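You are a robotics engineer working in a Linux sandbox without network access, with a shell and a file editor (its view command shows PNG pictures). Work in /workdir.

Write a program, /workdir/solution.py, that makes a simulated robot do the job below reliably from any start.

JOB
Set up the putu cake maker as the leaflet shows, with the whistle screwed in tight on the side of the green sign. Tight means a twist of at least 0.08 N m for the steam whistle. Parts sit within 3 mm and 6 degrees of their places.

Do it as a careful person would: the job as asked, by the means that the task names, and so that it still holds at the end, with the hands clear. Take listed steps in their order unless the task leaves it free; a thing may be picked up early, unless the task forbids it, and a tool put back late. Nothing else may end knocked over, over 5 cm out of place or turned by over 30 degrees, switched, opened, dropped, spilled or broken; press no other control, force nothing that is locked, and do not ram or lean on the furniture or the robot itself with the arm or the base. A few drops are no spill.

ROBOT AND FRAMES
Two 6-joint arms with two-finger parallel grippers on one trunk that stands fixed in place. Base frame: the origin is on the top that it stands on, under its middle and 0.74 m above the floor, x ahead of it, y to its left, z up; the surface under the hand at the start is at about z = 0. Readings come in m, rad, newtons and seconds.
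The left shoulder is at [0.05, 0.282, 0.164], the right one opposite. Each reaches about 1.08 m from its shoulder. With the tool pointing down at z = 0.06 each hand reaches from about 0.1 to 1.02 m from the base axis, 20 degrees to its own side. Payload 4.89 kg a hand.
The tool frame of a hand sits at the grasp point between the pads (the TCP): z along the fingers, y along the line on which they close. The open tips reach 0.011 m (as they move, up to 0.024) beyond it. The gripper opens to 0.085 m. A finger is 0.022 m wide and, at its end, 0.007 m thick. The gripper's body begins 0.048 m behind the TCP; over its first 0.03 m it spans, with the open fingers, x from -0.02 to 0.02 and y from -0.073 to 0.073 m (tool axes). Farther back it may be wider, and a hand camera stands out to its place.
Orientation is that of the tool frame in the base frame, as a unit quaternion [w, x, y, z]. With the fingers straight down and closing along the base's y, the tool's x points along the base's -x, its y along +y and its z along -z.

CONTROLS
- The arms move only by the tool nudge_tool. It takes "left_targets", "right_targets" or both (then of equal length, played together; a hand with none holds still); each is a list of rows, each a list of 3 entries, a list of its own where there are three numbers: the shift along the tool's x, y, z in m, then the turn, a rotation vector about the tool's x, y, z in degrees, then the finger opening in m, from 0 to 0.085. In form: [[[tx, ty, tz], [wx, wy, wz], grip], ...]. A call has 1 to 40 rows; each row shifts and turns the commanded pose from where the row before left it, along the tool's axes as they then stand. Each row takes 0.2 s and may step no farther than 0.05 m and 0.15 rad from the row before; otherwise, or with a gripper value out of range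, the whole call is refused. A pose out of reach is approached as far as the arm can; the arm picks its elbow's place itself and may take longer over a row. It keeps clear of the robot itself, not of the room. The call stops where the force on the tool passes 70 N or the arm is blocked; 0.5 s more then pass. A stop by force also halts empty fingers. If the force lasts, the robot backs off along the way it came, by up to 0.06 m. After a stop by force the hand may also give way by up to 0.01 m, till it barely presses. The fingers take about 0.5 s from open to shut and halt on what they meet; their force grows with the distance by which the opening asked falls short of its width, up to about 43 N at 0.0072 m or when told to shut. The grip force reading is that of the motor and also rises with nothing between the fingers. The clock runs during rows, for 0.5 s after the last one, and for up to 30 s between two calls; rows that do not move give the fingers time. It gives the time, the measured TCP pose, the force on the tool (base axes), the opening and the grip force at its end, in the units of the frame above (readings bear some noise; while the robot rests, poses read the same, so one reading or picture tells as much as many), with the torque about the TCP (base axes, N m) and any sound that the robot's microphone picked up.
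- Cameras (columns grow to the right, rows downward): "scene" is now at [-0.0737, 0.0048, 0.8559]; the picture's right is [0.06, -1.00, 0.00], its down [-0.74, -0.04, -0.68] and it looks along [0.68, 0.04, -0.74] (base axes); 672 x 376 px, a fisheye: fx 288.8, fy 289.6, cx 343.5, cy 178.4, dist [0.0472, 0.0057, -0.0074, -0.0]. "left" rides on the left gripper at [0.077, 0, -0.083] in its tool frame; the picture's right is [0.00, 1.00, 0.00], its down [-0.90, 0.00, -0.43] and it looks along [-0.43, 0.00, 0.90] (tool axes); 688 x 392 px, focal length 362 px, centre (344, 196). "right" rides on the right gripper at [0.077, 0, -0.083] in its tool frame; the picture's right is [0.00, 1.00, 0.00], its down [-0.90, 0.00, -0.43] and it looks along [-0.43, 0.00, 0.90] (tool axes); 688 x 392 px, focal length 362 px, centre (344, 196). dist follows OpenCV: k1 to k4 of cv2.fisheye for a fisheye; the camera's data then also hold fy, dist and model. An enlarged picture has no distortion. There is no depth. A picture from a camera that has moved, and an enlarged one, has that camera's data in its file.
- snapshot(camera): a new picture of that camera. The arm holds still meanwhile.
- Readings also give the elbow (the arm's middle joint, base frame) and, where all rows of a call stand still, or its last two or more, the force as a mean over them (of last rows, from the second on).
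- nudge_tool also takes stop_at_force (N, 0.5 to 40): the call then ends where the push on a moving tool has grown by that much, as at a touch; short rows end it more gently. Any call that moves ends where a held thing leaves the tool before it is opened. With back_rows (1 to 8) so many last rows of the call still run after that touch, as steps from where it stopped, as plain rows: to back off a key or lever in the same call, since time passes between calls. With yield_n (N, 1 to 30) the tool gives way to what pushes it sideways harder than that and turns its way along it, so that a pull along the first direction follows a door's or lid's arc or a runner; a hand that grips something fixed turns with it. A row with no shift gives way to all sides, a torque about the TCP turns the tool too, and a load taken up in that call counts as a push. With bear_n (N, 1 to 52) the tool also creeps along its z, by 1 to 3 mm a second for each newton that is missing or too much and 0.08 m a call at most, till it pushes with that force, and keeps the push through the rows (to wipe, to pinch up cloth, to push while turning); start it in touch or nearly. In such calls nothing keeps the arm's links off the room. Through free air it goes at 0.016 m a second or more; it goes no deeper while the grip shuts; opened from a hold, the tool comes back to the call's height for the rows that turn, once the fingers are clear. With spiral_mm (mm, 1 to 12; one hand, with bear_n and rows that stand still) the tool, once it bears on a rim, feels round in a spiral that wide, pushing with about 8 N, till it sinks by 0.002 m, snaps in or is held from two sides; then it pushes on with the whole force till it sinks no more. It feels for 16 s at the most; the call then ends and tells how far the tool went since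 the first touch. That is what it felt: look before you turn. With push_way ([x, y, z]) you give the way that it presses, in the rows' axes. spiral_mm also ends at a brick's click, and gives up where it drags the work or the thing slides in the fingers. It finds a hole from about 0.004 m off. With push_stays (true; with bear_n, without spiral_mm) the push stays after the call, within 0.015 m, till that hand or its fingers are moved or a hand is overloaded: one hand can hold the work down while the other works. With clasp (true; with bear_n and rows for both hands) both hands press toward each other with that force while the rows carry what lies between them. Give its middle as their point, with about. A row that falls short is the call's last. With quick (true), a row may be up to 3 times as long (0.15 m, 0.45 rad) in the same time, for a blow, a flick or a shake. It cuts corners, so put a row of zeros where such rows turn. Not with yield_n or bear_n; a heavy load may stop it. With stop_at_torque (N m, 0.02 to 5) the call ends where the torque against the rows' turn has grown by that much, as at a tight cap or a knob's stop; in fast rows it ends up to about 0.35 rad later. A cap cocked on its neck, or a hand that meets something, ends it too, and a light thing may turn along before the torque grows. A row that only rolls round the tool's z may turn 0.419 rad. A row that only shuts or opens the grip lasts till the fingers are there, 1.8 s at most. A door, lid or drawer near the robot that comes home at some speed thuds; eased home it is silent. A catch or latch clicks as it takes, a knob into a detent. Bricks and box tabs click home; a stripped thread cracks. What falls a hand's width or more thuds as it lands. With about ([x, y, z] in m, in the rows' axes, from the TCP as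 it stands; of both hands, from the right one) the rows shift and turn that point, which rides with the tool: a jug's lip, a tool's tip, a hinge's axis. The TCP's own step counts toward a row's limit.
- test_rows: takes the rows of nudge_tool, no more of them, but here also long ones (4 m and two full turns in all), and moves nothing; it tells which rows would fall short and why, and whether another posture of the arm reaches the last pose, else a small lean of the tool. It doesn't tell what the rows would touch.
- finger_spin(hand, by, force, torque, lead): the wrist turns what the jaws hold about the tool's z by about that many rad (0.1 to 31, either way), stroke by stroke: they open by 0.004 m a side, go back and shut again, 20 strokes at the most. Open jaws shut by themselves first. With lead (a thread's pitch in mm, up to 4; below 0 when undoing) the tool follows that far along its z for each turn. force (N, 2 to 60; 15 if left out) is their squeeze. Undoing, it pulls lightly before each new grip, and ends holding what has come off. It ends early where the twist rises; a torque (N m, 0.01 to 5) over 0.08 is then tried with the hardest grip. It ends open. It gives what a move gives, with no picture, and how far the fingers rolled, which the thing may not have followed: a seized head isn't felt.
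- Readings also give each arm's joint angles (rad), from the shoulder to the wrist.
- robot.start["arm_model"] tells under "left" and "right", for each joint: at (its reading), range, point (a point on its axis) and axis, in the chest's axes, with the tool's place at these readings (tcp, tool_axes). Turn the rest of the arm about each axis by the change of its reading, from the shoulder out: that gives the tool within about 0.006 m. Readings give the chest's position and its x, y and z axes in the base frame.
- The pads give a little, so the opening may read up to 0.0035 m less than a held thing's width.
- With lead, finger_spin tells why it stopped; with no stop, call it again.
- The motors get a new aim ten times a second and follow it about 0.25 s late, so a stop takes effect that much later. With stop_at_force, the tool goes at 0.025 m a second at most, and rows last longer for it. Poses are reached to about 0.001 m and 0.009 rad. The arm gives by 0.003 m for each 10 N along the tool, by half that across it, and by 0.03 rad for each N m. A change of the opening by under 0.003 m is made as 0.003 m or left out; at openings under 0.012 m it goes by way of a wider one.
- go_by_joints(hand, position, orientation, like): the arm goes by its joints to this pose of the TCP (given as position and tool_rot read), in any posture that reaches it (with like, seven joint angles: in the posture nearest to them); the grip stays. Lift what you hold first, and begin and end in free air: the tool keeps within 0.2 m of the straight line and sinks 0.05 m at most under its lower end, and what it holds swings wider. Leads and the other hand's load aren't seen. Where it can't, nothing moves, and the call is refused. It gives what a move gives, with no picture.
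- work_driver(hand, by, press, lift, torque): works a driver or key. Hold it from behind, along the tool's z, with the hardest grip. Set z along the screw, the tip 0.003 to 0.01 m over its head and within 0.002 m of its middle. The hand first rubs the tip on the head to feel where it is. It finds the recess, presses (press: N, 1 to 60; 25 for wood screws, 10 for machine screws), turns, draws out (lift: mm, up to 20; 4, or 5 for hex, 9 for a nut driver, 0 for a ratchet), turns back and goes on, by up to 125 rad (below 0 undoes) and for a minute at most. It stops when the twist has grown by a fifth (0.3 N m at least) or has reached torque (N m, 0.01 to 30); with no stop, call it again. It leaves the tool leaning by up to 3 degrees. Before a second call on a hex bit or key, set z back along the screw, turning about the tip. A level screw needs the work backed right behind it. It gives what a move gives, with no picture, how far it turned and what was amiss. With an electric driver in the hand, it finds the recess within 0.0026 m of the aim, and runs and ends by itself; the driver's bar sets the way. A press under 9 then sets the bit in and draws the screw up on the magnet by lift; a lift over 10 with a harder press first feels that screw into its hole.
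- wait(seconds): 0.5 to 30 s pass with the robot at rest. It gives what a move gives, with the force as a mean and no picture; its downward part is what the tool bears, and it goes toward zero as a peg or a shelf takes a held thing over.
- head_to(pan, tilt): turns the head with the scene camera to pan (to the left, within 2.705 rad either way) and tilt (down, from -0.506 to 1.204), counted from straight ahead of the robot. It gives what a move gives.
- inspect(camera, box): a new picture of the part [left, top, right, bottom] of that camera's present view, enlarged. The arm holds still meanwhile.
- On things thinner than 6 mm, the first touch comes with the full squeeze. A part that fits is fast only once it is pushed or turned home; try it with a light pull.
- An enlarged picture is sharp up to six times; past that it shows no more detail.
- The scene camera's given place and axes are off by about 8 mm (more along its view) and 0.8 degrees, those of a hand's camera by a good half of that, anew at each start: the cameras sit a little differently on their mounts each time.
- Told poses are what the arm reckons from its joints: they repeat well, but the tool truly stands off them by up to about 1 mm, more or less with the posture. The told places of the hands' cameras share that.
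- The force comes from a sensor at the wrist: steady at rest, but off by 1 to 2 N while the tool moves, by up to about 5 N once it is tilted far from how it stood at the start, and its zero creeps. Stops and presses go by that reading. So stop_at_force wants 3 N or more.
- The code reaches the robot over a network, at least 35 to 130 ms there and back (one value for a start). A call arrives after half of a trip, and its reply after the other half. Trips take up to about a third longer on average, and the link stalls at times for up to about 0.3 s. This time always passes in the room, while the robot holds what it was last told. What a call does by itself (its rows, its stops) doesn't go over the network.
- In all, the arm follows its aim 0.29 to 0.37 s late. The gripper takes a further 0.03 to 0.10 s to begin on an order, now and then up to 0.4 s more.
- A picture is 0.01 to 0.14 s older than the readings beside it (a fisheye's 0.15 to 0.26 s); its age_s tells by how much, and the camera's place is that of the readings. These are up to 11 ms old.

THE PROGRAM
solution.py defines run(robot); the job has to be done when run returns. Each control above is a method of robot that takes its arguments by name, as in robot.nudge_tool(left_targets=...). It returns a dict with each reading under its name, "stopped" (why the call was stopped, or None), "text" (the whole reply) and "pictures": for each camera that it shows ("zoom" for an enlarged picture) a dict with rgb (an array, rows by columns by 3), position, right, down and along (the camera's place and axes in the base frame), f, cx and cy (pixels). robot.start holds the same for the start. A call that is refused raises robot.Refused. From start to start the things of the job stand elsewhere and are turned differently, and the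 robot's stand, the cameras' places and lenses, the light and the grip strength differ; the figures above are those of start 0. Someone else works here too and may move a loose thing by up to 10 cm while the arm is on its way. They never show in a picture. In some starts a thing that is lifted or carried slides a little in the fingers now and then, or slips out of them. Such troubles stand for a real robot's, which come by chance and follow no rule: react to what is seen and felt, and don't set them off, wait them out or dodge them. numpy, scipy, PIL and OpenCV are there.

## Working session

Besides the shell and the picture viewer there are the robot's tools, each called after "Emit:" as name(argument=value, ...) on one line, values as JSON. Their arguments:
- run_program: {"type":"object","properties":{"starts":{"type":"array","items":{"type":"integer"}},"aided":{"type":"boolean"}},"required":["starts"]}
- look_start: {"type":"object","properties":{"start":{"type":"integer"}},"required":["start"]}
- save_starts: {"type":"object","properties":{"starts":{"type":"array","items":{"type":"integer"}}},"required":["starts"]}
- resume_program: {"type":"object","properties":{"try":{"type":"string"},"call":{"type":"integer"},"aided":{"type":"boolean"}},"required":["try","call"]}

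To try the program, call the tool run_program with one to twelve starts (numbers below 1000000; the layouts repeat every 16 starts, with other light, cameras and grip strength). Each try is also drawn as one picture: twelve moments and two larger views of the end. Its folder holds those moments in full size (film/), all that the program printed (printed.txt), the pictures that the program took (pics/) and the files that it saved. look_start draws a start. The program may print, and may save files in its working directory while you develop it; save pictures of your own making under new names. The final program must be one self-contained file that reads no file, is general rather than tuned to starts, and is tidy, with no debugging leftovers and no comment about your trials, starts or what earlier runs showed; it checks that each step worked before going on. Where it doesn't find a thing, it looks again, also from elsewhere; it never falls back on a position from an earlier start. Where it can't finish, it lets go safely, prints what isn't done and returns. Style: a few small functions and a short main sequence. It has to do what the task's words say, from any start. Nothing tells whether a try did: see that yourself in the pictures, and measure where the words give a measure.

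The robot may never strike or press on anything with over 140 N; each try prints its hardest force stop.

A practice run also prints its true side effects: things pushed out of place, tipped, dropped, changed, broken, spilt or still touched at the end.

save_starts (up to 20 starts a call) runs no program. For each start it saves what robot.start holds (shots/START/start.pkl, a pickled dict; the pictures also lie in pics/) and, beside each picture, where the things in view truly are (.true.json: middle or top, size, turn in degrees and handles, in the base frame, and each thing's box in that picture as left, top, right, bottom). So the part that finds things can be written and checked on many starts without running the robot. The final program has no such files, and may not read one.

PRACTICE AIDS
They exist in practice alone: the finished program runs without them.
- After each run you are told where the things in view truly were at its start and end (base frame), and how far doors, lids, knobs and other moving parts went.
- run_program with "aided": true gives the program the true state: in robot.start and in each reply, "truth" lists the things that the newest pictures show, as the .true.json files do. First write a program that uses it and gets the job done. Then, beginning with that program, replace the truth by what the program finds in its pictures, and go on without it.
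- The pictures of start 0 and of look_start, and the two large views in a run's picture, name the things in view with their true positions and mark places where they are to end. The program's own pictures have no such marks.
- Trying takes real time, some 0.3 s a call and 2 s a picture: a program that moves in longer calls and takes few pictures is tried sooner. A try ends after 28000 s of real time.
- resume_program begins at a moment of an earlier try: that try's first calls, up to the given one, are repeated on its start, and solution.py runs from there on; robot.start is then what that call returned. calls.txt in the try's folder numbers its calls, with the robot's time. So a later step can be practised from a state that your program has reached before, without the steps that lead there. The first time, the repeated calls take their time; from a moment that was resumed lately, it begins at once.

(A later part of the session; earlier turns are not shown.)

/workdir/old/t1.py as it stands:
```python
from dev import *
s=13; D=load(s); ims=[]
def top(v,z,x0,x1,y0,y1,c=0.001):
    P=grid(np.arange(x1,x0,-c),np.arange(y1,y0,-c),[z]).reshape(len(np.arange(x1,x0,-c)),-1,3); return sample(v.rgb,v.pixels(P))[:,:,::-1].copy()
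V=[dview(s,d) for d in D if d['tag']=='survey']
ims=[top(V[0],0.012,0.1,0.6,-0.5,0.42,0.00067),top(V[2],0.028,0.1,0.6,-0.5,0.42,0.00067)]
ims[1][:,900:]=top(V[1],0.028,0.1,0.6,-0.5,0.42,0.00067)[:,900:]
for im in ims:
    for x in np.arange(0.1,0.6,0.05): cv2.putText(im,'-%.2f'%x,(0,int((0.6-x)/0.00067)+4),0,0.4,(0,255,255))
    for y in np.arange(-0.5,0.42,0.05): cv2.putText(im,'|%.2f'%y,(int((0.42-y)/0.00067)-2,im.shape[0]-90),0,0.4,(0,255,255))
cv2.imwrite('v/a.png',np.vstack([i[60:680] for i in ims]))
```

```bash
cd /workdir && ls && wc -l src/* && cat src/a_geometry.py src/b_shapes.py
```

```text
ba.pkl
ba0.pkl
ba1.pkl
body.py
body_survey.py
cams.pkl
cams2.pkl
dat.py
dev.py
draw.py
explib.py
fdat.py
mont.py
old
pics
runs
shots
solution.py
src
start0
t1.py
tm.pkl
v
  101 src/a_geometry.py
  240 src/b_shapes.py
  175 src/c_view.py
  124 src/d_arm.py
  640 total
"""Sets up the putu cake maker: lid, whistle, four nozzles, four strainers, four moulds.

Things are found by fitting the outlines of their known shapes to the hand cameras' pictures.
Lengths are in m, except in the drawings of the shapes, which are in mm. Poses are 4 x 4 matrices.
"""
from copy import copy
from dataclasses import dataclass
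from functools import cached_property, lru_cache
from heapq import heapify, heappop, heappush
from itertools import islice, product

import cv2
import numpy as np
from scipy.spatial import ConvexHull
from scipy.spatial.transform import Rotation

MM, DEG = 0.001, np.pi / 180
X, Y, Z = np.eye(3)
norm, inverse = np.linalg.norm, np.linalg.inv


# ---------------------------------------------------------------- geometry

def unit(v):
    return np.asarray(v, float) / max(norm(v), 1e-12)


def pose(at=(0, 0, 0), turn=(0, 0, 0)):
    """The pose with this place and this rotation vector."""
    T = np.eye(4)
    T[:3, :3], T[:3, 3] = cv2.Rodrigues(np.array(turn, float))[0], at
    return T


def spins(count):
    """Equal turns about z, all the way round."""
    return np.array([pose(turn=2 * np.pi * k / count * Z) for k in range(count)])


def carried(T, points):
    return np.asarray(points) @ T[:3, :3].T + T[:3, 3]


def shifted(T, by):
    return pose(by) @ T


def turned(T, turn, about):
    """T after a turn (a rotation vector in the base frame) about a point."""
    return pose(about, turn) @ pose(-np.asarray(about)) @ T


def turn_of(T):
    return Rotation.from_matrix(T[..., :3, :3]).as_rotvec()


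def apart(A, B):
    """The distance and the angle between poses."""
    return norm(A[..., :3, 3] - B[..., :3, 3], axis=-1), norm(turn_of(inverse(A) @ B), axis=-1)


def angle(a, b):
    return np.arccos(np.clip(unit(a) @ unit(b), -1, 1))


def lean(a, b):
    """The shortest turn that takes direction a to direction b."""
    axis = np.cross(a, b)
    return (unit(axis) if norm(axis) > 1e-9 else X) * angle(a, b)


def level(bearing):
    return np.array([np.cos(bearing), np.sin(bearing), 0])


def heading(v):
    return np.arctan2(v[..., 1], v[..., 0])


def grid(*axes):
    return np.stack(np.meshgrid(*axes, indexing="ij"), -1).reshape(-1, len(axes)).astype(float)


def nearest_on_rays(eye, points, places):
    """For each ray from a point to the eye and each place: how far along it and how far off the place lies."""
    rays = (eye - points) / norm(eye - points, axis=1, keepdims=True)
    offsets = places - points[:, None]
    along = np.clip((offsets * rays[:, None]).sum(-1), 0, norm(eye - points, axis=1, keepdims=True))
    return along, norm(offsets - along[..., None] * rays[:, None], axis=-1)


def by_cost(costs, surcharge):
    """Yields the indices of options, cheapest first. Surcharges are worked out only as far as needed."""
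    queue = [(cost, k, False) for k, cost in enumerate(costs) if cost < np.inf]
    heapify(queue)
    while queue:
        cost, k, final = heappop(queue)
        if final:
            yield k
        elif (more := surcharge(k)) < np.inf:
            heappush(queue, (cost + more, k, True))


# ---------------------------------------------------------------- shapes

def line(a, b, spacing):
    """An edge, drawn in mm: points on a straight line, and the line's direction at each."""
    a, b = np.asarray(a, float), np.asarray(b, float)
    count = max(1, round(norm(b - a) / spacing))
    return (a + np.outer((np.arange(count) + 0.5) / count, b - a)) * MM, np.tile(unit(b - a), (count, 1))


def ring(radius, z, x=0, y=0):
    """An edge, drawn in mm: points on a level circle, and the circle's direction at each."""
    out = np.array([level(a) for a in np.linspace(0, 2 * np.pi, int(10 + 1.8 * radius), endpoint=False)])
    return (radius * out + [x, y, z]) * MM, np.cross(Z, out)


def rings(*pairs):
    return [ring(radius, z) for radius, z in pairs]


def loop(corners, spacing):
    return [line(a, b, spacing) for a, b in zip(corners, np.roll(corners, 1, 0))]


def rectangle(xs, ys, z, spacing):
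    return loop(grid(xs, ys, [z])[[0, 1, 3, 2]], spacing)


class Block:
    """A convex solid, given by its corners (mm)."""

    def __init__(self, corners, spacing=12):
        corners = np.array(corners, float)
        self.planes = np.unique(ConvexHull(corners * MM).equations.round(7), axis=0)
        points = MM * grid(*[np.linspace(a, b, int((b - a) / spacing) + 2)
                             for a, b in zip(corners.min(0), corners.max(0))])
        self.skin = np.r_[corners * MM, points[np.abs(self.distance(points)) < 0.15 * spacing * MM]]

    def heights(self, points):
        return points @ self.planes[:, :3].T + self.planes[:, 3]

    def distance(self, points):
        return self.heights(points).max(-1)

    def hides(self, eye, points):
        near, far = self.heights(eye) + 0.3 * MM, self.heights(points) + 0.3 * MM
        crossing = near / np.where(near == far, 1e-9, near - far)
        enters = np.where(near > 0, np.where(far < 0, crossing, 1), 0).max(1)
        return enters < np.where((near <= 0) & (far > 0), crossing, 1).min(1)

    def flanks(self, eye):
        return []


def box(xs, ys, zs, spacing=12):
    return Block(grid(xs, ys, zs), spacing)


class Turned:
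    """A round solid, given by the (radius, height) corners of its section (mm)."""
    CELL, PAD = 0.25, 8

    def __init__(self, *section):
        section = np.array(section, float)
        self.walls = list(zip(section, np.roll(section, -1, 0)))
        self.skin = np.concatenate([ring(r, z)[0][::2] for r, z in section])
        self.middle = (section[:, 1].min() + section[:, 1].max()) / 2 * MM * Z
        self.radius = norm(self.skin - self.middle, axis=1).max()
        self.origin = np.array([0, section[:, 1].min() - self.PAD])
        cells = np.round((section - self.origin) / self.CELL).astype(np.int32)
        solid = np.zeros(cells.max(0)[::-1] + int(self.PAD / self.CELL), np.uint8)
        cv2.fillPoly(solid, [cells], 1)
        outside, inside = (cv2.distanceTransform(m, cv2.DIST_L2, 0) for m in (1 - solid, solid))
        self.table = outside - np.maximum(inside - 1, 0)

    def distance(self, points):
        flat = np.stack([np.hypot(points[..., 0], points[..., 1]), points[..., 2]], -1)
        cell = (flat / MM - self.origin) / self.CELL
        near = np.clip(np.round(cell), 0, np.array(self.table.shape[::-1]) - 1).astype(int)
        beyond = np.maximum(norm(cell - near, axis=-1) - 1, 0)
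        return (self.table[near[..., 1], near[..., 0]] + beyond) * self.CELL * MM

    def hides(self, eye, points):
        along, off = nearest_on_rays(eye, points, self.middle[None])
        hidden = off[:, 0] < self.radius
        starts, along = points[hidden], along[hidden]
        first = np.maximum(along - self.radius, 0.8 * MM)
        steps = first + (along + self.radius - first) * np.linspace(0, 1, 24) ** 1.5
        rays = (eye - starts) / norm(eye - starts, axis=1, keepdims=True)
        hidden[hidden] = self.distance(starts[:, None] + steps[..., None] * rays[:, None]).min(1) < -0.1 * MM
        return hidden

    def flanks(self, eye):
        """The straight lines along which the walls turn away from the eye."""
        lines = []
        for (r0, z0), (r1, z1) in self.walls:
            if z1 - z0 > 4 and r0 > 0:
                cosine = (r0 + (r1 - r0) * (eye[2] / MM - z0) / (z1 - z0)) / max(norm(eye[:2]) / MM, 1e-6)
                for side in (-1, 1) if abs(cosine) < 1 else ():
                    out = level(heading(eye) + side * np.arccos(cosine))
                    lines.append(line(r0 * out + z0 * Z, r1 * out + z1 * Z, 2))
        return lines


class Rods:
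    """Rods with round ends, each given by two points and a radius (m), as chains of balls."""

    def __init__(self, *rods):
        chains = [np.linspace([*a, r], [*b, r], int(1.5 * norm(np.subtract(a, b)) / r) + 2) for a, b, r in rods]
        self.centres, self.radii = np.concatenate(chains)[:, :3], np.concatenate(chains)[:, 3]

    @property
    def skin(self):
        return np.concatenate([self.centres + np.outer(self.radii, way) for way in (X, Y, Z, -X, -Y, -Z)])

    def distance(self, points):
        return (norm(points[..., None, :] - self.centres, axis=-1) - self.radii).min(-1)

    def hides(self, eye, points):
        return (nearest_on_rays(eye, points, self.centres)[1] < self.radii).any(1)


class Shape:
    """Solids, and the edges on them that show in a picture."""

    def __init__(self, name, solids, edges=()):
        self.name, self.solids, self.edges = name, solids, list(edges)
        self.skin = np.concatenate([solid.skin for solid in solids])
        self.middle = (self.skin.min(0) + self.skin.max(0)) / 2
        self.radius = norm(self.skin - self.middle, axis=1).max()


@dataclass(eq=False)
class Thing:
    """A shape at a pose. The score tells how well it fitted the pictures."""
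    shape: Shape
    pose: np.ndarray
    score: float = 0.0

    @property
    def middle(self):
        return carried(self.pose, self.shape.middle)

    @property
    def axis(self):
        return self.pose[:3, 2]

    @property
    def skin(self):
        return carried(self.pose, self.shape.skin)

    def local(self, points):
        return (points - self.pose[:3, 3]) @ self.pose[:3, :3]

    def distance(self, points):
        local = self.local(points)
        return np.min([solid.distance(local) for solid in self.shape.solids], 0)

    def hides(self, eye, points):
        hidden = nearest_on_rays(eye, points, self.middle[None])[1][:, 0] < self.shape.radius + MM
        if hidden.any():
            eye, points = self.local(eye), self.local(points[hidden])
            hidden[hidden] = np.any([solid.hides(eye, points) for solid in self.shape.solids], 0)
        return hidden

    def outline(self, eye):
        """Points on the edges that face the eye, and the edges' directions."""
        edges = self.shape.edges + [f for solid in self.shape.solids for f in solid.flanks(self.local(eye))]
        points, along = (np.concatenate(column) for column in zip(*edges))
        points, along = carried(self.pose, points), along @ self.pose[:3, :3].T
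        seen = ~self.hides(eye, points)
        return points[seen], along[seen]


def lathed(name, section, edges):
    return Shape(name, [Turned(*section)], rings(*edges))


# The lid's origin is the middle of its top face and the boiler's the middle of its rim.
# The whistle's hole and the green sign are on their side of -y. The other origins lie at the foot.
HOLES, WHISTLE_HOLE = (-106, -44, 44, 106), -40
LID = Shape("lid", [box((-137, 137), (-57, 57), (-3, 0)), box((-131, 131), (-51, 51), (-13, -3)),
                    Turned((0, 0), (11, 0), (11, 19.5), (8.5, 22), (0, 22))],
            rectangle((-137, 137), (-57, 57), 0, 7) + [ring(8, 0, x) for x in HOLES]
            + [ring(5, 0, 0, WHISTLE_HOLE)] + rings((11, 0), (11, 19.5)))
BOILER = Shape("boiler", [solid for s in (-1, 1) for solid in (
    box((-135, 135), (52.5 * s, 55 * s), (-75, 0)), box((132.5 * s, 135 * s), (-55, 55), (-75, 0)),
    box((135 * s, 153 * s), (-25, 25), (-26, -14)))] + [box((-135, 135), (-55, 55), (-75, -72), 30)],
    rectangle((-135, 135), (-55, 55), 0, 10) + rectangle((-132.5, 132.5), (-52.5, 52.5), 0, 10)
    + rectangle((-135, 135), (-55, 55), -72, 14) + [line((x, y, -70), (x, y, -4), 10)
                                                    for x, y in grid((-135, 135), (-55, 55))])
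NOZZLE = lathed("nozzle", [(0, 0), (5.5, 0), (7.5, 2), (7.5, 14), (14, 14), (14, 17), (22.5, 28.5), (22.5, 39),
                           (21.5, 39), (19.5, 37), (19.5, 29), (0, 29)],
                [(5.5, 0), (7.5, 2), (14, 14), (22.5, 28.5), (22.5, 39), (19.5, 37), (19.5, 29), (5, 29)])
STRAINER = lathed("strainer", [(0, 0), (18.5, 0), (18.5, 2), (13.5, 2), (13.5, 20), (11.5, 22), (0, 22)],
                  [(18.5, 0), (18.5, 2), (13.5, 2), (13.5, 20), (11.5, 22)])
MOULD = lathed("mould", [(14, 0), (18.4, 0), (19, 0.6), (19, 59.4), (18.4, 60), (14, 60)],
               [(14, 0), (19, 0.6), (19, 59.4), (14, 60)])
WHISTLE = lathed("whistle", [(0, 0), (4.5, 0), (4.5, 9), (8, 9), (8, 39), (8.5, 39), (9.5, 40), (9.5, 54), (8.5, 55),
                             (8, 55), (8, 57), (6, 59), (0, 59)],
                 [(4.5, 0), (8, 9), (9.5, 40), (9.5, 54), (8.5, 55), (8, 57), (6, 59), (3.5, 59)])
PLATE = box((-430, 430), (-170, 170), (0, 12), 40)
BOARD = Shape("board", [PLATE, box((-221, -189), (-131, 131), (12, 28)), box((294, 326), (-56, -24), (12, 28))],
              rectangle((-430, 430), (-170, 170), 12, 30) + rectangle((-221, -189), (-131, 131), 28, 12)
              + rectangle((294, 326), (-56, -24), 28, 8))
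LEAFLET = Shape("leaflet", [Block([(x, y, z) for x in (-210, 210) for y, z in ((-97, 0), (0, 266), (97, 0))], 40)],
                loop(np.array([(-210, -97, 0), (210, -97, 0), (210, 0, 266), (-210, 0, 266)]), 14))
TABLE = Thing(Shape("table", [box((-300, 900), (-1200, 1200), (-100, 0), 400)]), pose())
MAST = Thing(Shape("mast", [Rods((0 * Z, 0.9 * Z, 0.045))]), pose())
PARTS = WHISTLE, NOZZLE, STRAINER, MOULD


def tip(opening):
    """How far the finger tips reach beyond the TCP."""
    return np.sqrt((57.5 * MM) ** 2 - (opening / 2 - 5.5 * MM) ** 2) - 33 * MM


def on_fingers(opening, *drawings):
    """Each drawing on both fingers. It is drawn with y outward from the pad's face and z from its tip."""
    return [np.add(points, [0, opening / 2 / MM, tip(opening) / MM]) * [1, s, 1] for points in drawings for s in (-1, 1)]


def pads(opening):
    corners = [(s * x, y, z) for s in (-1, 1) for y in (0, 6.7) for x, z in ((8, 0), (11, -3), (11, -37.4))]
    edges = [[(10.9, y, -36), (10.9, y, -6)] for y in (0, 1.55, 6.65)] + [
        [(-10.9, 0, -36), (-10.9, 0, -6)], [(10, 2, -2), (10, 6, -2)], [(10.9, 0.5, -37.4), (10.9, 6, -37.4)],
        [(-7, 0, -0.1), (7, 0, -0.1)], [(-9, 0, -37.4), (9, 0, -37.4)], [(-2, 1.55, -37.4), (9, 1.55, -37.4)]]
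    return Shape("pads", [Block(c, 5) for c in on_fingers(opening, corners)],
                 [line(a, b, 1) for a, b in on_fingers(opening, *edges)])


@lru_cache(maxsize=None)
def hand(opening):
    """The gripper and its camera, in the tool frame."""
    back = [(x, y, z) for x in (-8, 8) for y, z in ((6, -7), (11, -7), (15, -13), (18, -40), (6, -40))]
    links = [(x, y, z) for x in (-20, 20) for y, z in ((1, -39), (17, -37), (32, -47), (32, -60), (1, -60))]
    return Shape("hand", pads(opening).solids + [Block(c, 8) for c in on_fingers(opening, back, links)]
                 + [box((-20, 20), (-70, 70), (-100, -48)), box((-38, 38), (-38, 38), (-150, -78), 20),
                    box((38, 104), (-28, 28), (-130, -72), 15)])
```

```bash
cd /workdir && cat src/c_view.py src/d_arm.py dev.py t1.py draw.py dat.py mont.py
```

```text
# ---------------------------------------------------------------- pictures

def sample(image, pixels):
    """The image's values between its pixels; zero outside of it."""
    at = np.ascontiguousarray(pixels, np.float32).reshape(len(pixels), -1, 2)
    return cv2.remap(image, at, None, cv2.INTER_LINEAR).reshape(pixels.shape[:-1] + image.shape[2:])


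def edginess(slopes, across):
    """How steeply the colours change in this direction, and how much that is like an edge (0 to 1)."""
    (xx, xy, yy), (nx, ny) = np.moveaxis(slopes, -1, 0), np.moveaxis(across, -1, 0)
    steep, faint = np.maximum(xx * nx * nx + 2 * xy * nx * ny + yy * ny * ny, 0), 3.0
    return np.sqrt(steep), np.maximum(4 * steep - 3 * (xx + yy), 0) / (xx + yy + faint ** 2)


class View:
    """A picture, the pose of the camera that took it, and the things that may stand in its way."""
    BEARINGS = np.arange(12) * np.pi / 12

    def __init__(self, rgb, camera, f, centre, covers=()):
        self.rgb, self.camera, self.f, self.centre, self.covers = rgb, camera, f, np.array(centre), list(covers)
        self.eye, self.size = camera[:3, 3], np.array(rgb.shape[1::-1])
        smooth = cv2.GaussianBlur(rgb.astype(np.float32), (0, 0), 0.7)
        dx, dy = (cv2.Sobel(smooth, -1, *order, scale=1 / 8) for order in ((1, 0), (0, 1)))
        self.slopes = np.dstack([(dx * dx).mean(2), (dx * dy).mean(2), (dy * dy).mean(2)])

    def among(self, things):
        view = copy(self)
        view.covers = self.covers + list(things)
        return view

    def reduced(self, factor):
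        factor = min(factor, 1)
        rgb = cv2.resize(self.rgb, None, fx=factor, fy=factor, interpolation=cv2.INTER_AREA)
        return View(rgb, self.camera, self.f * factor, (self.centre + 0.5) * factor - 0.5, self.covers)

    def pixels(self, points):
        local = (points - self.eye) @ self.camera[:3, :3]
        return self.centre + self.f * local[..., :2] / np.maximum(local[..., 2:], 1e-3)

    def on_level(self, pixels, height):
        """The points at this height that these pixels show."""
        rays = np.insert((pixels - self.centre) / self.f, 2, 1, -1) @ self.camera[:3, :3].T
        return self.eye + rays * (height - self.eye[2]) / np.minimum(rays[..., 2:], -1e-3)

    def scale(self, point):
        """Pixels per m at this point."""
        return self.f / max((point - self.eye) @ self.camera[:3, 2], 0.05)

    def shows(self, points):
        at = self.pixels(points)
        shown = ((at > 2) & (at < self.size - 3)).all(1)
        nearer = points + 3 * MM * (self.eye - points) / norm(self.eye - points, axis=1, keepdims=True)
        for cover in self.covers:
            shown[shown] = ~cover.hides(self.eye, nearer[shown])
        return shown

    def colours(self, points):
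        return sample(self.rgb, self.pixels(points)).astype(float)

    def across(self, points, along):
        """The direction across each edge, in the picture."""
        step = self.pixels(points + 0.1 * MM * along) - self.pixels(points)
        return step[:, ::-1] * [-1, 1] / np.maximum(norm(step, axis=1, keepdims=True), 1e-9)

    def outline(self, thing):
        """The points of the thing's outline that show, the directions across it, and their share of it."""
        points, along = thing.outline(self.eye)
        shown = self.shows(points)
        return points[shown], self.across(points[shown], along[shown]), shown.sum() / max(len(shown), 1)

    def nearest_edges(self, points, across, reach):
        """For each point, how many pixels off the picture's edge lies, and how clear that edge is."""
        steps = np.linspace(-1, 1, 2 * int(min(1.5 * reach + 2, 24)) + 1) * (1.5 * reach + 2)
        at = self.pixels(points)[:, None] + steps[:, None] * across[:, None]
        steep, clear = edginess(sample(self.slopes, at), across[:, None])
        before, here, after = steep[:, :-2], steep[:, 1:-1], steep[:, 2:]
        clear = clear[:, 1:-1] * ((here > before) & (here >= after))
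        off = steps[1:-1] + (steps[1] - steps[0]) * np.clip(
            (after - before) / np.maximum(4 * here - 2 * before - 2 * after, 1e-9), -0.5, 0.5)
        best = np.arange(len(points)), (clear * np.sqrt(here) * np.exp(-(off / reach) ** 2)).argmax(1)
        return off[best], clear[best]

    @cached_property
    def edge_maps(self):
        """For each of the bearings, where edges lie across it."""
        return np.float32([edginess(self.slopes, np.float32(level(a)[:2]))[1] for a in self.BEARINGS])

    @cached_property
    def wide_edge_maps(self):
        wide = np.array([cv2.GaussianBlur(cv2.dilate(m, np.ones((2, 2))), (3, 3), 0) for m in self.edge_maps])
        wide[:, [0, -1]] = wide[:, :, [0, -1]] = 0
        return wide

    def matches(self, thing, shifts):
        """Roughly how well the thing's outline lies on edges, for each of these shifts."""
        points, along = thing.outline(self.eye)
        points, along = (a[np.linspace(0, len(a) - 1, 90).astype(int)] for a in (points, along))
        maps = np.round(heading(self.across(points, along)) / self.BEARINGS[1]).astype(int) % len(self.BEARINGS)
        x, y, z = (np.float32(shifts @ axis)[:, None] + np.float32((points - self.eye) @ axis)
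                   for axis in self.camera[:3, :3].T)
        z = np.float32(self.f) / np.maximum(z, 0.01)
        u, v = (np.clip(a * z + np.float32(c + 1), 0, int(n) - 1).astype(np.int32)
                for a, c, n in zip((x, y), self.centre, self.size))
        return self.wide_edge_maps[maps, v, u].mean(1)

    def strange_places(self, things):
        """Places where edges run all ways, as around a small part, that none of these things accounts for."""
        at = grid(*[np.arange(1, n, 3) for n in self.size]).reshape(-1, len(range(1, self.size[1], 3)), 2)
        solid = [t for t in things if t.shape not in (BOARD, LID)]
        plain = self.among(solid).shows(self.on_level(at.reshape(-1, 2), 15 * MM)).reshape(at.shape[:2]).T
        plain = cv2.resize(np.uint8(plain), self.size, interpolation=cv2.INTER_NEAREST)
        plain = cv2.erode(plain, np.ones((5, 5)))
        for thing in things:
            for u, v in np.round(self.pixels(self.outline(thing)[0])):
                cv2.circle(plain, (int(u), int(v)), 4, 0, -1)
        blur = 11 * MM * self.scale(self.on_level(self.centre, 0))
        near = np.array([cv2.GaussianBlur(m * m * plain, (0, 0), blur) for m in self.edge_maps])
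        mixed = near.mean(0) - np.abs(np.tensordot(np.exp(2j * self.BEARINGS), near, 1)) * 1.3 / len(near)
        peaks = np.argwhere((mixed == cv2.dilate(mixed, np.ones((int(3 * blur),) * 2))) & (mixed > 0.008))
        return self.on_level(np.float64(peaks[np.argsort(-mixed[tuple(peaks.T)]), ::-1]), 35 * MM)


def rated(views, thing):
    """The thing, scored by the share of its outline that lies on edges. Little of it in view counts less."""
    found, most = [np.zeros(1)], 0
    for view in views:
        points, across, share = view.outline(thing)
        if len(points) > 7:
            width = max(1.0, 0.3 * MM * view.scale(thing.middle))
            off, clear = view.nearest_edges(points, across, width)
            found, most = found + [clear * np.exp(-(off / width) ** 2 / 2)], max(most, share)
    return Thing(thing.shape, thing.pose, np.concatenate(found).mean() * min(1, most / 0.3))


def refine(views, thing, reach, shift, turn, rounds=8):
    """The thing, moved till its outline lies on the pictures' edges.

    Edges are taken from as far as reach at first. The pose is expected to be off by about shift and turn."""
    moved, stiffness = np.zeros(6), 1 / np.square(np.r_[shift * np.ones(3), turn * np.ones(3)])
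    for k in range(rounds):
        A, b = np.diag(stiffness), -moved * stiffness
        for view in views:
            points, across, _ = view.outline(thing)
            if len(points) > 7:
                first = max(reach * view.scale(thing.middle), 1.2)
                width = first * (1.2 / first) ** min(1, k / (rounds - 3))
                off, clear = view.nearest_edges(points, across, width)
                slope = np.stack([((view.pixels(points + 1e-5 * e) - view.pixels(points)) * across).sum(1)
                                  for e in (X, Y, Z)], 1) / 1e-5
                J = np.c_[slope, np.cross(points - thing.middle, slope)]
                weight = clear / (1 + (1.5 * off / width) ** 2) ** 2 / width ** 2
                A, b = A + J.T * weight @ J, b + J.T @ (weight * off)
        step = np.linalg.solve(A, b)
        thing, moved = Thing(thing.shape, shifted(turned(thing.pose, step[3:], thing.middle), step[:3])), moved + step
    return rated(views, thing)


def best(things):
    return max(things, key=lambda thing: thing.score)


def search(views, guesses, shifts, step, turn, tries=6):
    """The best fit that comes of trying each guess at each of the shifts, which lie a step apart."""
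    coarse = [view.reduced(2 / step / view.scale(guesses[0].middle)) for view in views]
    scores = np.array([sum(view.matches(guess, shifts) for view in coarse) for guess in guesses])
    fits = []
    for _ in range(tries):
        k, at = np.unravel_index(scores.argmax(), scores.shape)
        scores[k, norm(shifts - shifts[at], axis=1) < 2.5 * step] = 0
        guess = Thing(guesses[k].shape, shifted(guesses[k].pose, shifts[at]))
        fits.append(refine(views, guess, 1.2 * step, 12 * MM, turn, 10))
    return best(fits)


# ---------------------------------------------------------------- arms

DOWN, OPEN = pose(turn=np.pi * Y), 0.085


class Arm:
    """One arm: its readings, its links, its moves and its camera."""

    def __init__(self, robot, side):
        self.robot, self.side, self.sign = robot, side, 1 if side == "left" else -1
        self.base = np.add(robot.start["arm_model"][side]["point"][0], robot.start["chest position"])
        self.opening, self.load = OPEN, None
        self.read(robot.start)
        told = robot.start["pictures"][side]
        camera = pose(told["position"], turn_of(np.c_[told["right"], told["down"], told["along"]]))
        self.mount = inverse(self.tool) @ camera

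    def read(self, reply):
        w, *xyz = reply[f"{self.side}_tool_rot"]
        self.tool = pose(reply[f"{self.side}_position"], Rotation.from_quat([*xyz, w]).as_rotvec())
        self.width, self.force = reply[f"{self.side}_grip_width"], np.array(reply[f"{self.side}_ft_force"])
        return reply["stopped"]

    def posture(self, tool):
        """The links and the wrist's roll for this pose of the tool; no links if it is out of reach."""
        along = tool[:3, 2]
        wrist = tool[:3, 3] - 0.242 * along
        out = wrist - self.base
        ahead = level(heading(out) + self.sign * np.arcsin(0.134 / max(norm(out[:2]), 0.134)))
        left = np.cross(Z, ahead)
        inward, link = -self.sign * left, unit(np.cross(along, left))
        bend = wrist - 0.1 * link
        span = bend - 0.134 * inward - self.base
        roll = np.arctan2(tool[:3, 1] @ link, -tool[:3, 0] @ link)
        if norm(out[:2]) < 0.17 or not 0.2 < norm(span) < 0.805:
            return None, roll
        first = (0.425 ** 2 - 0.392 ** 2 + span @ span) / (2 * norm(span))
        elbow = self.base + first * unit(span) + np.sqrt(0.425 ** 2 - first ** 2) * unit(np.cross(span, left))
        return Rods((self.base - 0.1 * Z, self.base, 0.07), (self.base, self.base + 0.158 * inward, 0.062),
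                    (self.base + 0.138 * inward, elbow + 0.138 * inward, 0.055),
                    (elbow + 0.14 * inward, elbow + 0.02 * inward, 0.06), (elbow, self.base + span, 0.045),
                    (self.base + span, bend, 0.048), (bend, wrist, 0.048), (wrist, wrist + 0.08 * along, 0.048)), roll

    def burden(self, tool, opening, load=None):
        """The hand and its load, with the tool at this pose."""
        return [Thing(hand(round(opening, 3)), tool)] + ([Thing(load.shape, tool @ load.pose)] if load else [])

    @property
    def body(self):
        links = self.posture(self.tool)[0]
        return self.burden(self.tool, self.width, self.load) + [Thing(Shape("arm", [links]), pose())] * bool(links)

    def stance(self, tool):
        """The tool's place, lean and yaw, with the yaw counted the way round that the wrist can go."""
        tilt, bearing = lean(-Z, tool[:3, 2]), heading(tool[:3, 3] - 0.242 * tool[:3, 2] - self.base)
        yaw, guess = heading(-(pose(turn=-tilt) @ tool)[:3, 0]), bearing + self.posture(tool)[1]
        return np.r_[tool[:3, 3], tilt, guess + (yaw - guess + np.pi) % (2 * np.pi) - np.pi]

    def glide(self, *poses, step=0.04):
        """Poses at short steps along straight lines, from just after the first of these to the last."""
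        stances, path = [self.stance(T) for T in poses], []
        for a, b in zip(stances, stances[1:]):
            change = b - a
            count = int(max(norm(change[:3]) / step, (norm(change[3:6]) + abs(change[6])) / 0.13)) + 1
            path += [pose(s[:3], s[3:6]) @ pose(turn=s[6] * Z) @ DOWN for s in np.linspace(a, b, count + 1)[1:]]
        return path

    def rows(self, path):
        steps = [inverse(a) @ b for a, b in zip([self.tool] + path, path)]
        return [[step[:3, 3].tolist(), (turn_of(step) / DEG).tolist(), float(self.opening)] for step in steps]

    def reaches(self, path):
        sparse = path[::-1][::len(path) // 40 + 1][::-1]
        try:
            reply = self.robot.test_rows(**{f"{self.side}_targets": self.rows(sparse)})
        except self.robot.Refused:
            return False
        return "every row is in reach" in reply["text"]

    def follow(self, path, **options):
        """Runs along the path and comes to rest. Returns why it was stopped, if it was."""
        rows = self.rows(path + path[-1:] * (not options))
        for first in range(0, len(rows), 40):
            stopped = self.read(self.robot.nudge_tool(**{f"{self.side}_targets": rows[first:first + 40]}, **options))
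            if stopped:
                return stopped
        return None

    def move(self, goal, step=0.04, **options):
        return self.follow(self.glide(self.tool, goal, step=step), **options)

    def set_fingers(self, opening):
        self.opening = min(max(opening, 0), OPEN)
        self.follow([self.tool])

    def picture(self, about=None, size=None):
        """What the camera sees: all of it, or enlarged to show this much around a point."""
        camera = self.tool @ self.mount
        if about is None:
            taken = self.robot.snapshot(camera=self.side)["pictures"][self.side]
        else:
            x, y, z = carried(inverse(camera), about)
            frame = np.array([688, 392])
            half = frame / 2 * np.clip(362 * size / z / frame[1], 1 / 6, 1)
            middle = np.clip(frame / 2 + 362 * np.array([x, y]) / z, half, frame - half)
            corners = np.r_[middle - half, middle + half].round().astype(int).tolist()
            taken = self.robot.inspect(camera=self.side, box=corners)["pictures"]["zoom"]
        covers = [Thing(Shape("fingers", self.body[0].shape.solids[:6]), self.tool)] + self.body[1:]
        return View(taken["rgb"], camera, taken["f"], (taken["cx"] - 0.5, taken["cy"] - 0.5), covers)

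    def calibrate(self):
        """Finds where the camera truly sits on its mount, from how it sees the finger pads."""
        self.set_fingers(0.045)
        view = self.picture(carried(self.tool, 12 * MM * Z), 0.075)
        view.covers = []
        across = np.arange(-14, 14, 0.8)
        shifts = grid(across, across, np.arange(-24, 24, 2)) * MM @ view.camera[:3, :3].T
        seen = search([view], [Thing(pads(self.width), self.tool)], shifts, 0.8 * MM, 0.01)
        if seen.score > 0.6:
            self.mount = inverse(seen.pose) @ view.camera
        self.set_fingers(OPEN)
        return seen.score > 0.6
import glob,pickle,time
for _f in sorted(glob.glob('/workdir/src/[a-y]*.py')): exec(compile(open(_f).read(),_f,'exec'))
from dat import load
from mont import mont
exec(open('/workdir/draw.py').read())
MOUNT0=np.eye(4); _a=unit([-0.431,0,0.902]); MOUNT0[:3,:3]=np.c_[Y,np.cross(_a,Y),_a]; MOUNT0[:3,3]=[0.077,0,-0.083]
def told(p): return pose(p['position'],turn_of(np.c_[p['right'],p['down'],p['along']]))
_ba=pickle.load(open('/workdir/ba.pkl','rb')); _tm=pickle.load(open('/workdir/tm.pkl','rb'))
class Fake:
    Refused=RuntimeError
    def __init__(s,start): s.start=pickle.load(open(f'/workdir/shots/{start}/start.pkl','rb'))
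_F=Fake(0)
def dview(s,d):
    a=Arm(_F,d['side']); a.tool=told(d['pic'])@inverse(_tm[s,d['side']]); a.width=d['w']; p=d['pic']
    covers=[Thing(Shape("fingers",a.body[0].shape.solids[:6]),a.tool)]+a.body[1:]
    return View(p['rgb'],a.tool@MOUNT0@_ba[s,d['side']],p['f'],(p['cx']-.5,p['cy']-.5),covers)
def truthpose(t):
    if 'lid' in t['name']: return Thing(LID,pose(np.array(t['centre'])-[0,0,0.0045],Z*t['yaw']*DEG))
    if t['name']=='putu boiler': return Thing(BOILER,pose(np.array(t['centre'])+[0,0,0.0375],Z*t['yaw']*DEG))
    if 'board' in t['name']: return Thing(BOARD,pose(np.array(t['centre'])*[1,1,0],Z*t['yaw']*DEG))
    if 'leaflet' in t['name']: return Thing(LEAFLET,pose(np.array(t['centre'])*[1,1,0],Z*t['yaw']*DEG))
    for s in PARTS:
        if s.name in t['name']: return Thing(s,pose(np.array(t['centre'])-s.middle))
from dev import *
# posture against the arm model, and pad calibration
for side in ('left','right'):
    a=Arm(_F,side); links,roll=a.posture(a.tool); print(side,roll,_F.start[side+'_joint angles'],_F.start[side+'_elbow'],len(links.centres),len(hand(0.05).skin))
for d in load(0)[::4]:
    a=Arm(_F,d['side']); T=np.eye(4); T[:3,:3]=d['R']; T[:3,3]=d['p']; print(d['side'],round(a.posture(T)[1],2),d['q'][6],a.stance(T).round(2))
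err=[]
for s in (0,1,2,3,4,5,6,13,14,15):
    for d in pickle.load(open(f'runs/013_start{s}/fing.pkl','rb')):
        if d['tag']!='pads' or abs(d['w']-0.045)>0.002: continue
        p=d['pic']; view=View(cv2.imdecode(d['png'],1)[:,:,::-1].copy(),MOUNT0,p['f'],(p['cx']-.5,p['cy']-.5)); t0=time.time()
        across = np.arange(-14, 14, 0.8)
        shifts = grid(across, across, np.arange(-24, 24, 2)) * MM @ view.camera[:3, :3].T
        seen = search([view], [Thing(pads(d['w']), pose())], shifts, 0.8 * MM, 0.01)
        E=inverse(MOUNT0@_ba[s,d['side']])@inverse(seen.pose)@MOUNT0; err.append(np.r_[E[:3,3]*1e3,turn_of(E)/DEG,seen.score,time.time()-t0])
print(np.mean(err,0).round(2),np.std(err,0).round(2),np.min(err,0).round(2),np.max(err,0).round(2),sep='\n')
def draw(view,things,s=1,crop=None,im=None,text=True):
    im=cv2.resize(view.rgb[:,:,::-1],None,fx=s,fy=s,interpolation=cv2.INTER_CUBIC) if im is None else im
    for t in things:
        if t.shape.edges:
            pts,_,_=view.outline(t)
            for u in (view.pixels(pts)+0.5)*s-0.5: cv2.circle(im,tuple(np.round(u*16).astype(int)),16 if s>1.5 else 10,(0,0,255),-1,cv2.LINE_AA,4)
        else:
            for u in (view.pixels(t.skin)+0.5)*s-0.5: cv2.circle(im,tuple(np.round(np.clip(u,-1e4,1e4)).astype(int)),0,(0,255,0),-1)
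        u=np.clip(view.pixels(t.middle)*s,-1e4,1e4)
        if text: cv2.putText(im,'%s%.2f/%d'%(t.shape.name[0],t.score,angle(t.axis,Z)/DEG),(int(u[0])-20,int(u[1])-18),0,0.4,(255,0,255),1)
    if crop is not None:
        u=(view.pixels(crop[0])*s).astype(int); h=int(crop[1]*view.scale(crop[0])*s); im=cv2.resize(cv2.getRectSubPix(im,(2*h,2*h),(float(u[0]),float(u[1]))),(crop[2],)*2,interpolation=cv2.INTER_AREA)
    return im
import pickle,glob,cv2,numpy as np
def load(start):
    f=sorted(glob.glob(f'/workdir/runs/*_start{start}/data.pkl'))[0]
    D=pickle.load(open(f,'rb'))
    for d in D:
        d['bgr']=cv2.imdecode(d['png'],1); d['pic']['rgb']=d['bgr'][:,:,::-1].copy()
    return D
import sys, cv2, numpy as np
def mont(out, files, cols, scale=1.0, rot=False):
    ims=[cv2.imread(f) if isinstance(f,str) else f for f in files]
    if rot: ims=[cv2.rotate(i,cv2.ROTATE_180) for i in ims]
    ims=[cv2.resize(i,None,fx=scale,fy=scale,interpolation=cv2.INTER_AREA if scale<1 else cv2.INTER_CUBIC) for i in ims]
    h=max(i.shape[0] for i in ims); w=max(i.shape[1] for i in ims)
    rows=(len(ims)+cols-1)//cols
    M=np.zeros((rows*h,cols*w,3),np.uint8)
    for k,i in enumerate(ims):
        M[k//cols*h:k//cols*h+i.shape[0],k%cols*w:k%cols*w+i.shape[1]]=i
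        if isinstance(files[k],str):
            cv2.putText(M,'/'.join(files[k].split('/')[-3::2]),(k%cols*w+3,k//cols*h+12),0,0.4,(0,255,255),1)
    cv2.imwrite(out,M)
if __name__=='__main__':
    mont(sys.argv[1], sys.argv[4:], int(sys.argv[2]), float(sys.argv[3]))
```

```bash
cd /workdir && sed -i 's/\b_F\b/FAKE/g; s/\b_ba\b/BA/g; s/\b_tm\b/TM/g' dev.py t1.py && time python3 t1.py; cat explib.py | head -80; ls old runs shots
```

```text
left -0.07501430628208543 [0.073, -0.094, 0.0, 1.672, 1.578, 1.571, 0.075] [0.019, 0.4158, 0.5869] 57 1074
right 0.21047499128354374 [0.213, 0.058, 0.0, 1.679, 1.737, 1.571, 0.211] [0.083, -0.408, 0.5879] 57 1074
right 0.32 0.321 [ 0.38 -0.12  0.37 -0.    0.45  0.    0.  ]
right -0.29 -0.293 [ 0.38 -0.42  0.37  0.01  0.45 -0.   -0.  ]
left -0.18 0.176 [ 0.38  0.2   0.37  0.    0.44 -0.    0.  ]
left -0.17 0.175 [ 0.38  0.2   0.37  0.    0.45 -0.    0.  ]
left -0.43 0.428 [ 0.53 -0.09  0.32 -0.35  0.35  0.    0.  ]
left -0.99 0.986 [ 0.13  0.08  0.19  0.01 -0.    0.    0.  ]
left -0.63 0.63 [ 0.4   0.01  0.19  0.    0.   -0.    0.  ]
left -0.2 0.201 [ 0.31  0.23  0.2  -0.   -0.01  0.    0.  ]
right 1.44 1.438 [ 0.48 -0.11  0.32 -0.01 -0.    0.   -1.05]
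right 0.37 0.368 [ 0.25 -0.15  0.36  0.    0.44 -0.    0.  ]
right -0.3 -0.302 [ 0.45 -0.4   0.21  0.    0.01 -0.    0.  ]
[-0.04 -0.01  0.08  0.03  0.02 -0.02  0.9   0.12]
[0.18 0.22 0.3  0.09 0.08 0.03 0.03 0.01]
[-0.55 -0.34 -0.42 -0.12 -0.12 -0.07  0.84  0.11]
[0.25 0.51 0.43 0.25 0.25 0.03 0.94 0.14]
import numpy as np, cv2, pickle
from scipy.spatial.transform import Rotation as Rot
Z=np.array([0,0,1.])
def unit(v): v=np.asarray(v,float); return v/np.linalg.norm(v)
def rotv(v): return Rot.from_rotvec(v).as_matrix()
def down(yaw=0.):
    return rotv(Z*np.radians(yaw))@np.diag([-1.,1,-1])
CAM=np.array([0.077,0,-0.083])
class Arm:
    def __init__(s,robot,side):
        s.robot=robot; s.side=side; s.grip=0.085; s.take(robot.start); s.cp,s.cR=s.p,s.R
    def take(s,r):
        s.r=r; s.p=np.array(r[s.side+'_position']); q=r[s.side+'_tool_rot']
        s.R=Rot.from_quat([q[1],q[2],q[3],q[0]]).as_matrix(); s.q=np.array(r[s.side+'_joint angles']); return r
    def rows(s,p,R,step=0.045,turn=0.14,p0=None,R0=None):
        p0=s.cp if p0 is None else p0; R0=s.cR if R0 is None else R0
        w=Rot.from_matrix(R0.T@R).as_rotvec(); d=np.asarray(p)-p0
        n=max(1,int(np.ceil(max(np.linalg.norm(d)/step,np.linalg.norm(w)/turn))))
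        return [[list(map(float,(R0@rotv(w*k/n)).T@d/n)),list(map(float,np.degrees(w/n))),s.grip] for k in range(n)]
    def go(s,p,R=None,step=0.045,**kw):
        R=s.cR if R is None else R
        rows=s.rows(p,R,step)
        for i in range(0,len(rows),40):
            r=s.take(s.robot.nudge_tool(**{s.side+'_targets':rows[i:i+40]},**kw))
        s.cp,s.cR=(np.array(p,float),R) if not r['stopped'] else (s.p,s.R)
        if r['stopped']: print(s.side,'go',np.round(p,4),'err mm',np.round((s.p-p)*1e3,1),'deg',np.round(np.degrees(Rot.from_matrix(s.R@R.T).as_rotvec()),2),r['stopped'],'F',r[s.side+'_ft_force'],'w',r[s.side+'_grip_width'],'t',r['t'])
        return r
    def setgrip(s,w):
        s.grip=w
        r=s.take(s.robot.nudge_tool(**{s.side+'_targets':[[[0,0,0],[0,0,0],w]]}))

        return r
    def look(s,target,R,dist):
        along=R@unit([-0.43,0,0.9])
        return s.go(np.asarray(target)-along*dist-R@CAM,R)
    def zoom(s,target,size,cam=None):
        Rc=s.R@np.array([[0,1,0],[-.902,0,-.431],[-.431,0,.902]]).T
        c=Rc.T@(np.asarray(target)-s.p-s.R@CAM)
        u=344+362*c[0]/c[2]; v=196+362*c[1]/c[2]; h=362*size/c[2]/2
        box=[int(max(0,u-h*1.5)),int(max(0,v-h)),int(min(688,u+h*1.5)),int(min(392,v+h))]
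        return s.robot.inspect(camera=s.side,box=box)
def things(r,name): return [t for t in r['truth'] if name in t['name']]
old:
dev1.py
src1
t1.py
t_ba.py
t_fing.py
t_fing2.py
t_fing3.py
t_p2.py
t_p3.py
t_pad.py
t_pad2.py
t_pad3.py
t_pad4.py
t_prof.py

runs:
002_start0
003_start0
004_start0
005_start0
006_start11
007_start11
008_start11
009_start11
010_start11
011_start0
011_start14
012_start1
012_start13
012_start15
012_start2
012_start3
012_start4
012_start5
012_start6
013_start0
013_start1
013_start13
013_start14
013_start15
013_start2
013_start3
013_start4
013_start5
013_start6
014_start6

shots:
0
1
10
11
12
13
14
15
2
3
4
5
6
7
8
9
real	0m3.563s
user	0m3.648s
sys	0m0.092s
```

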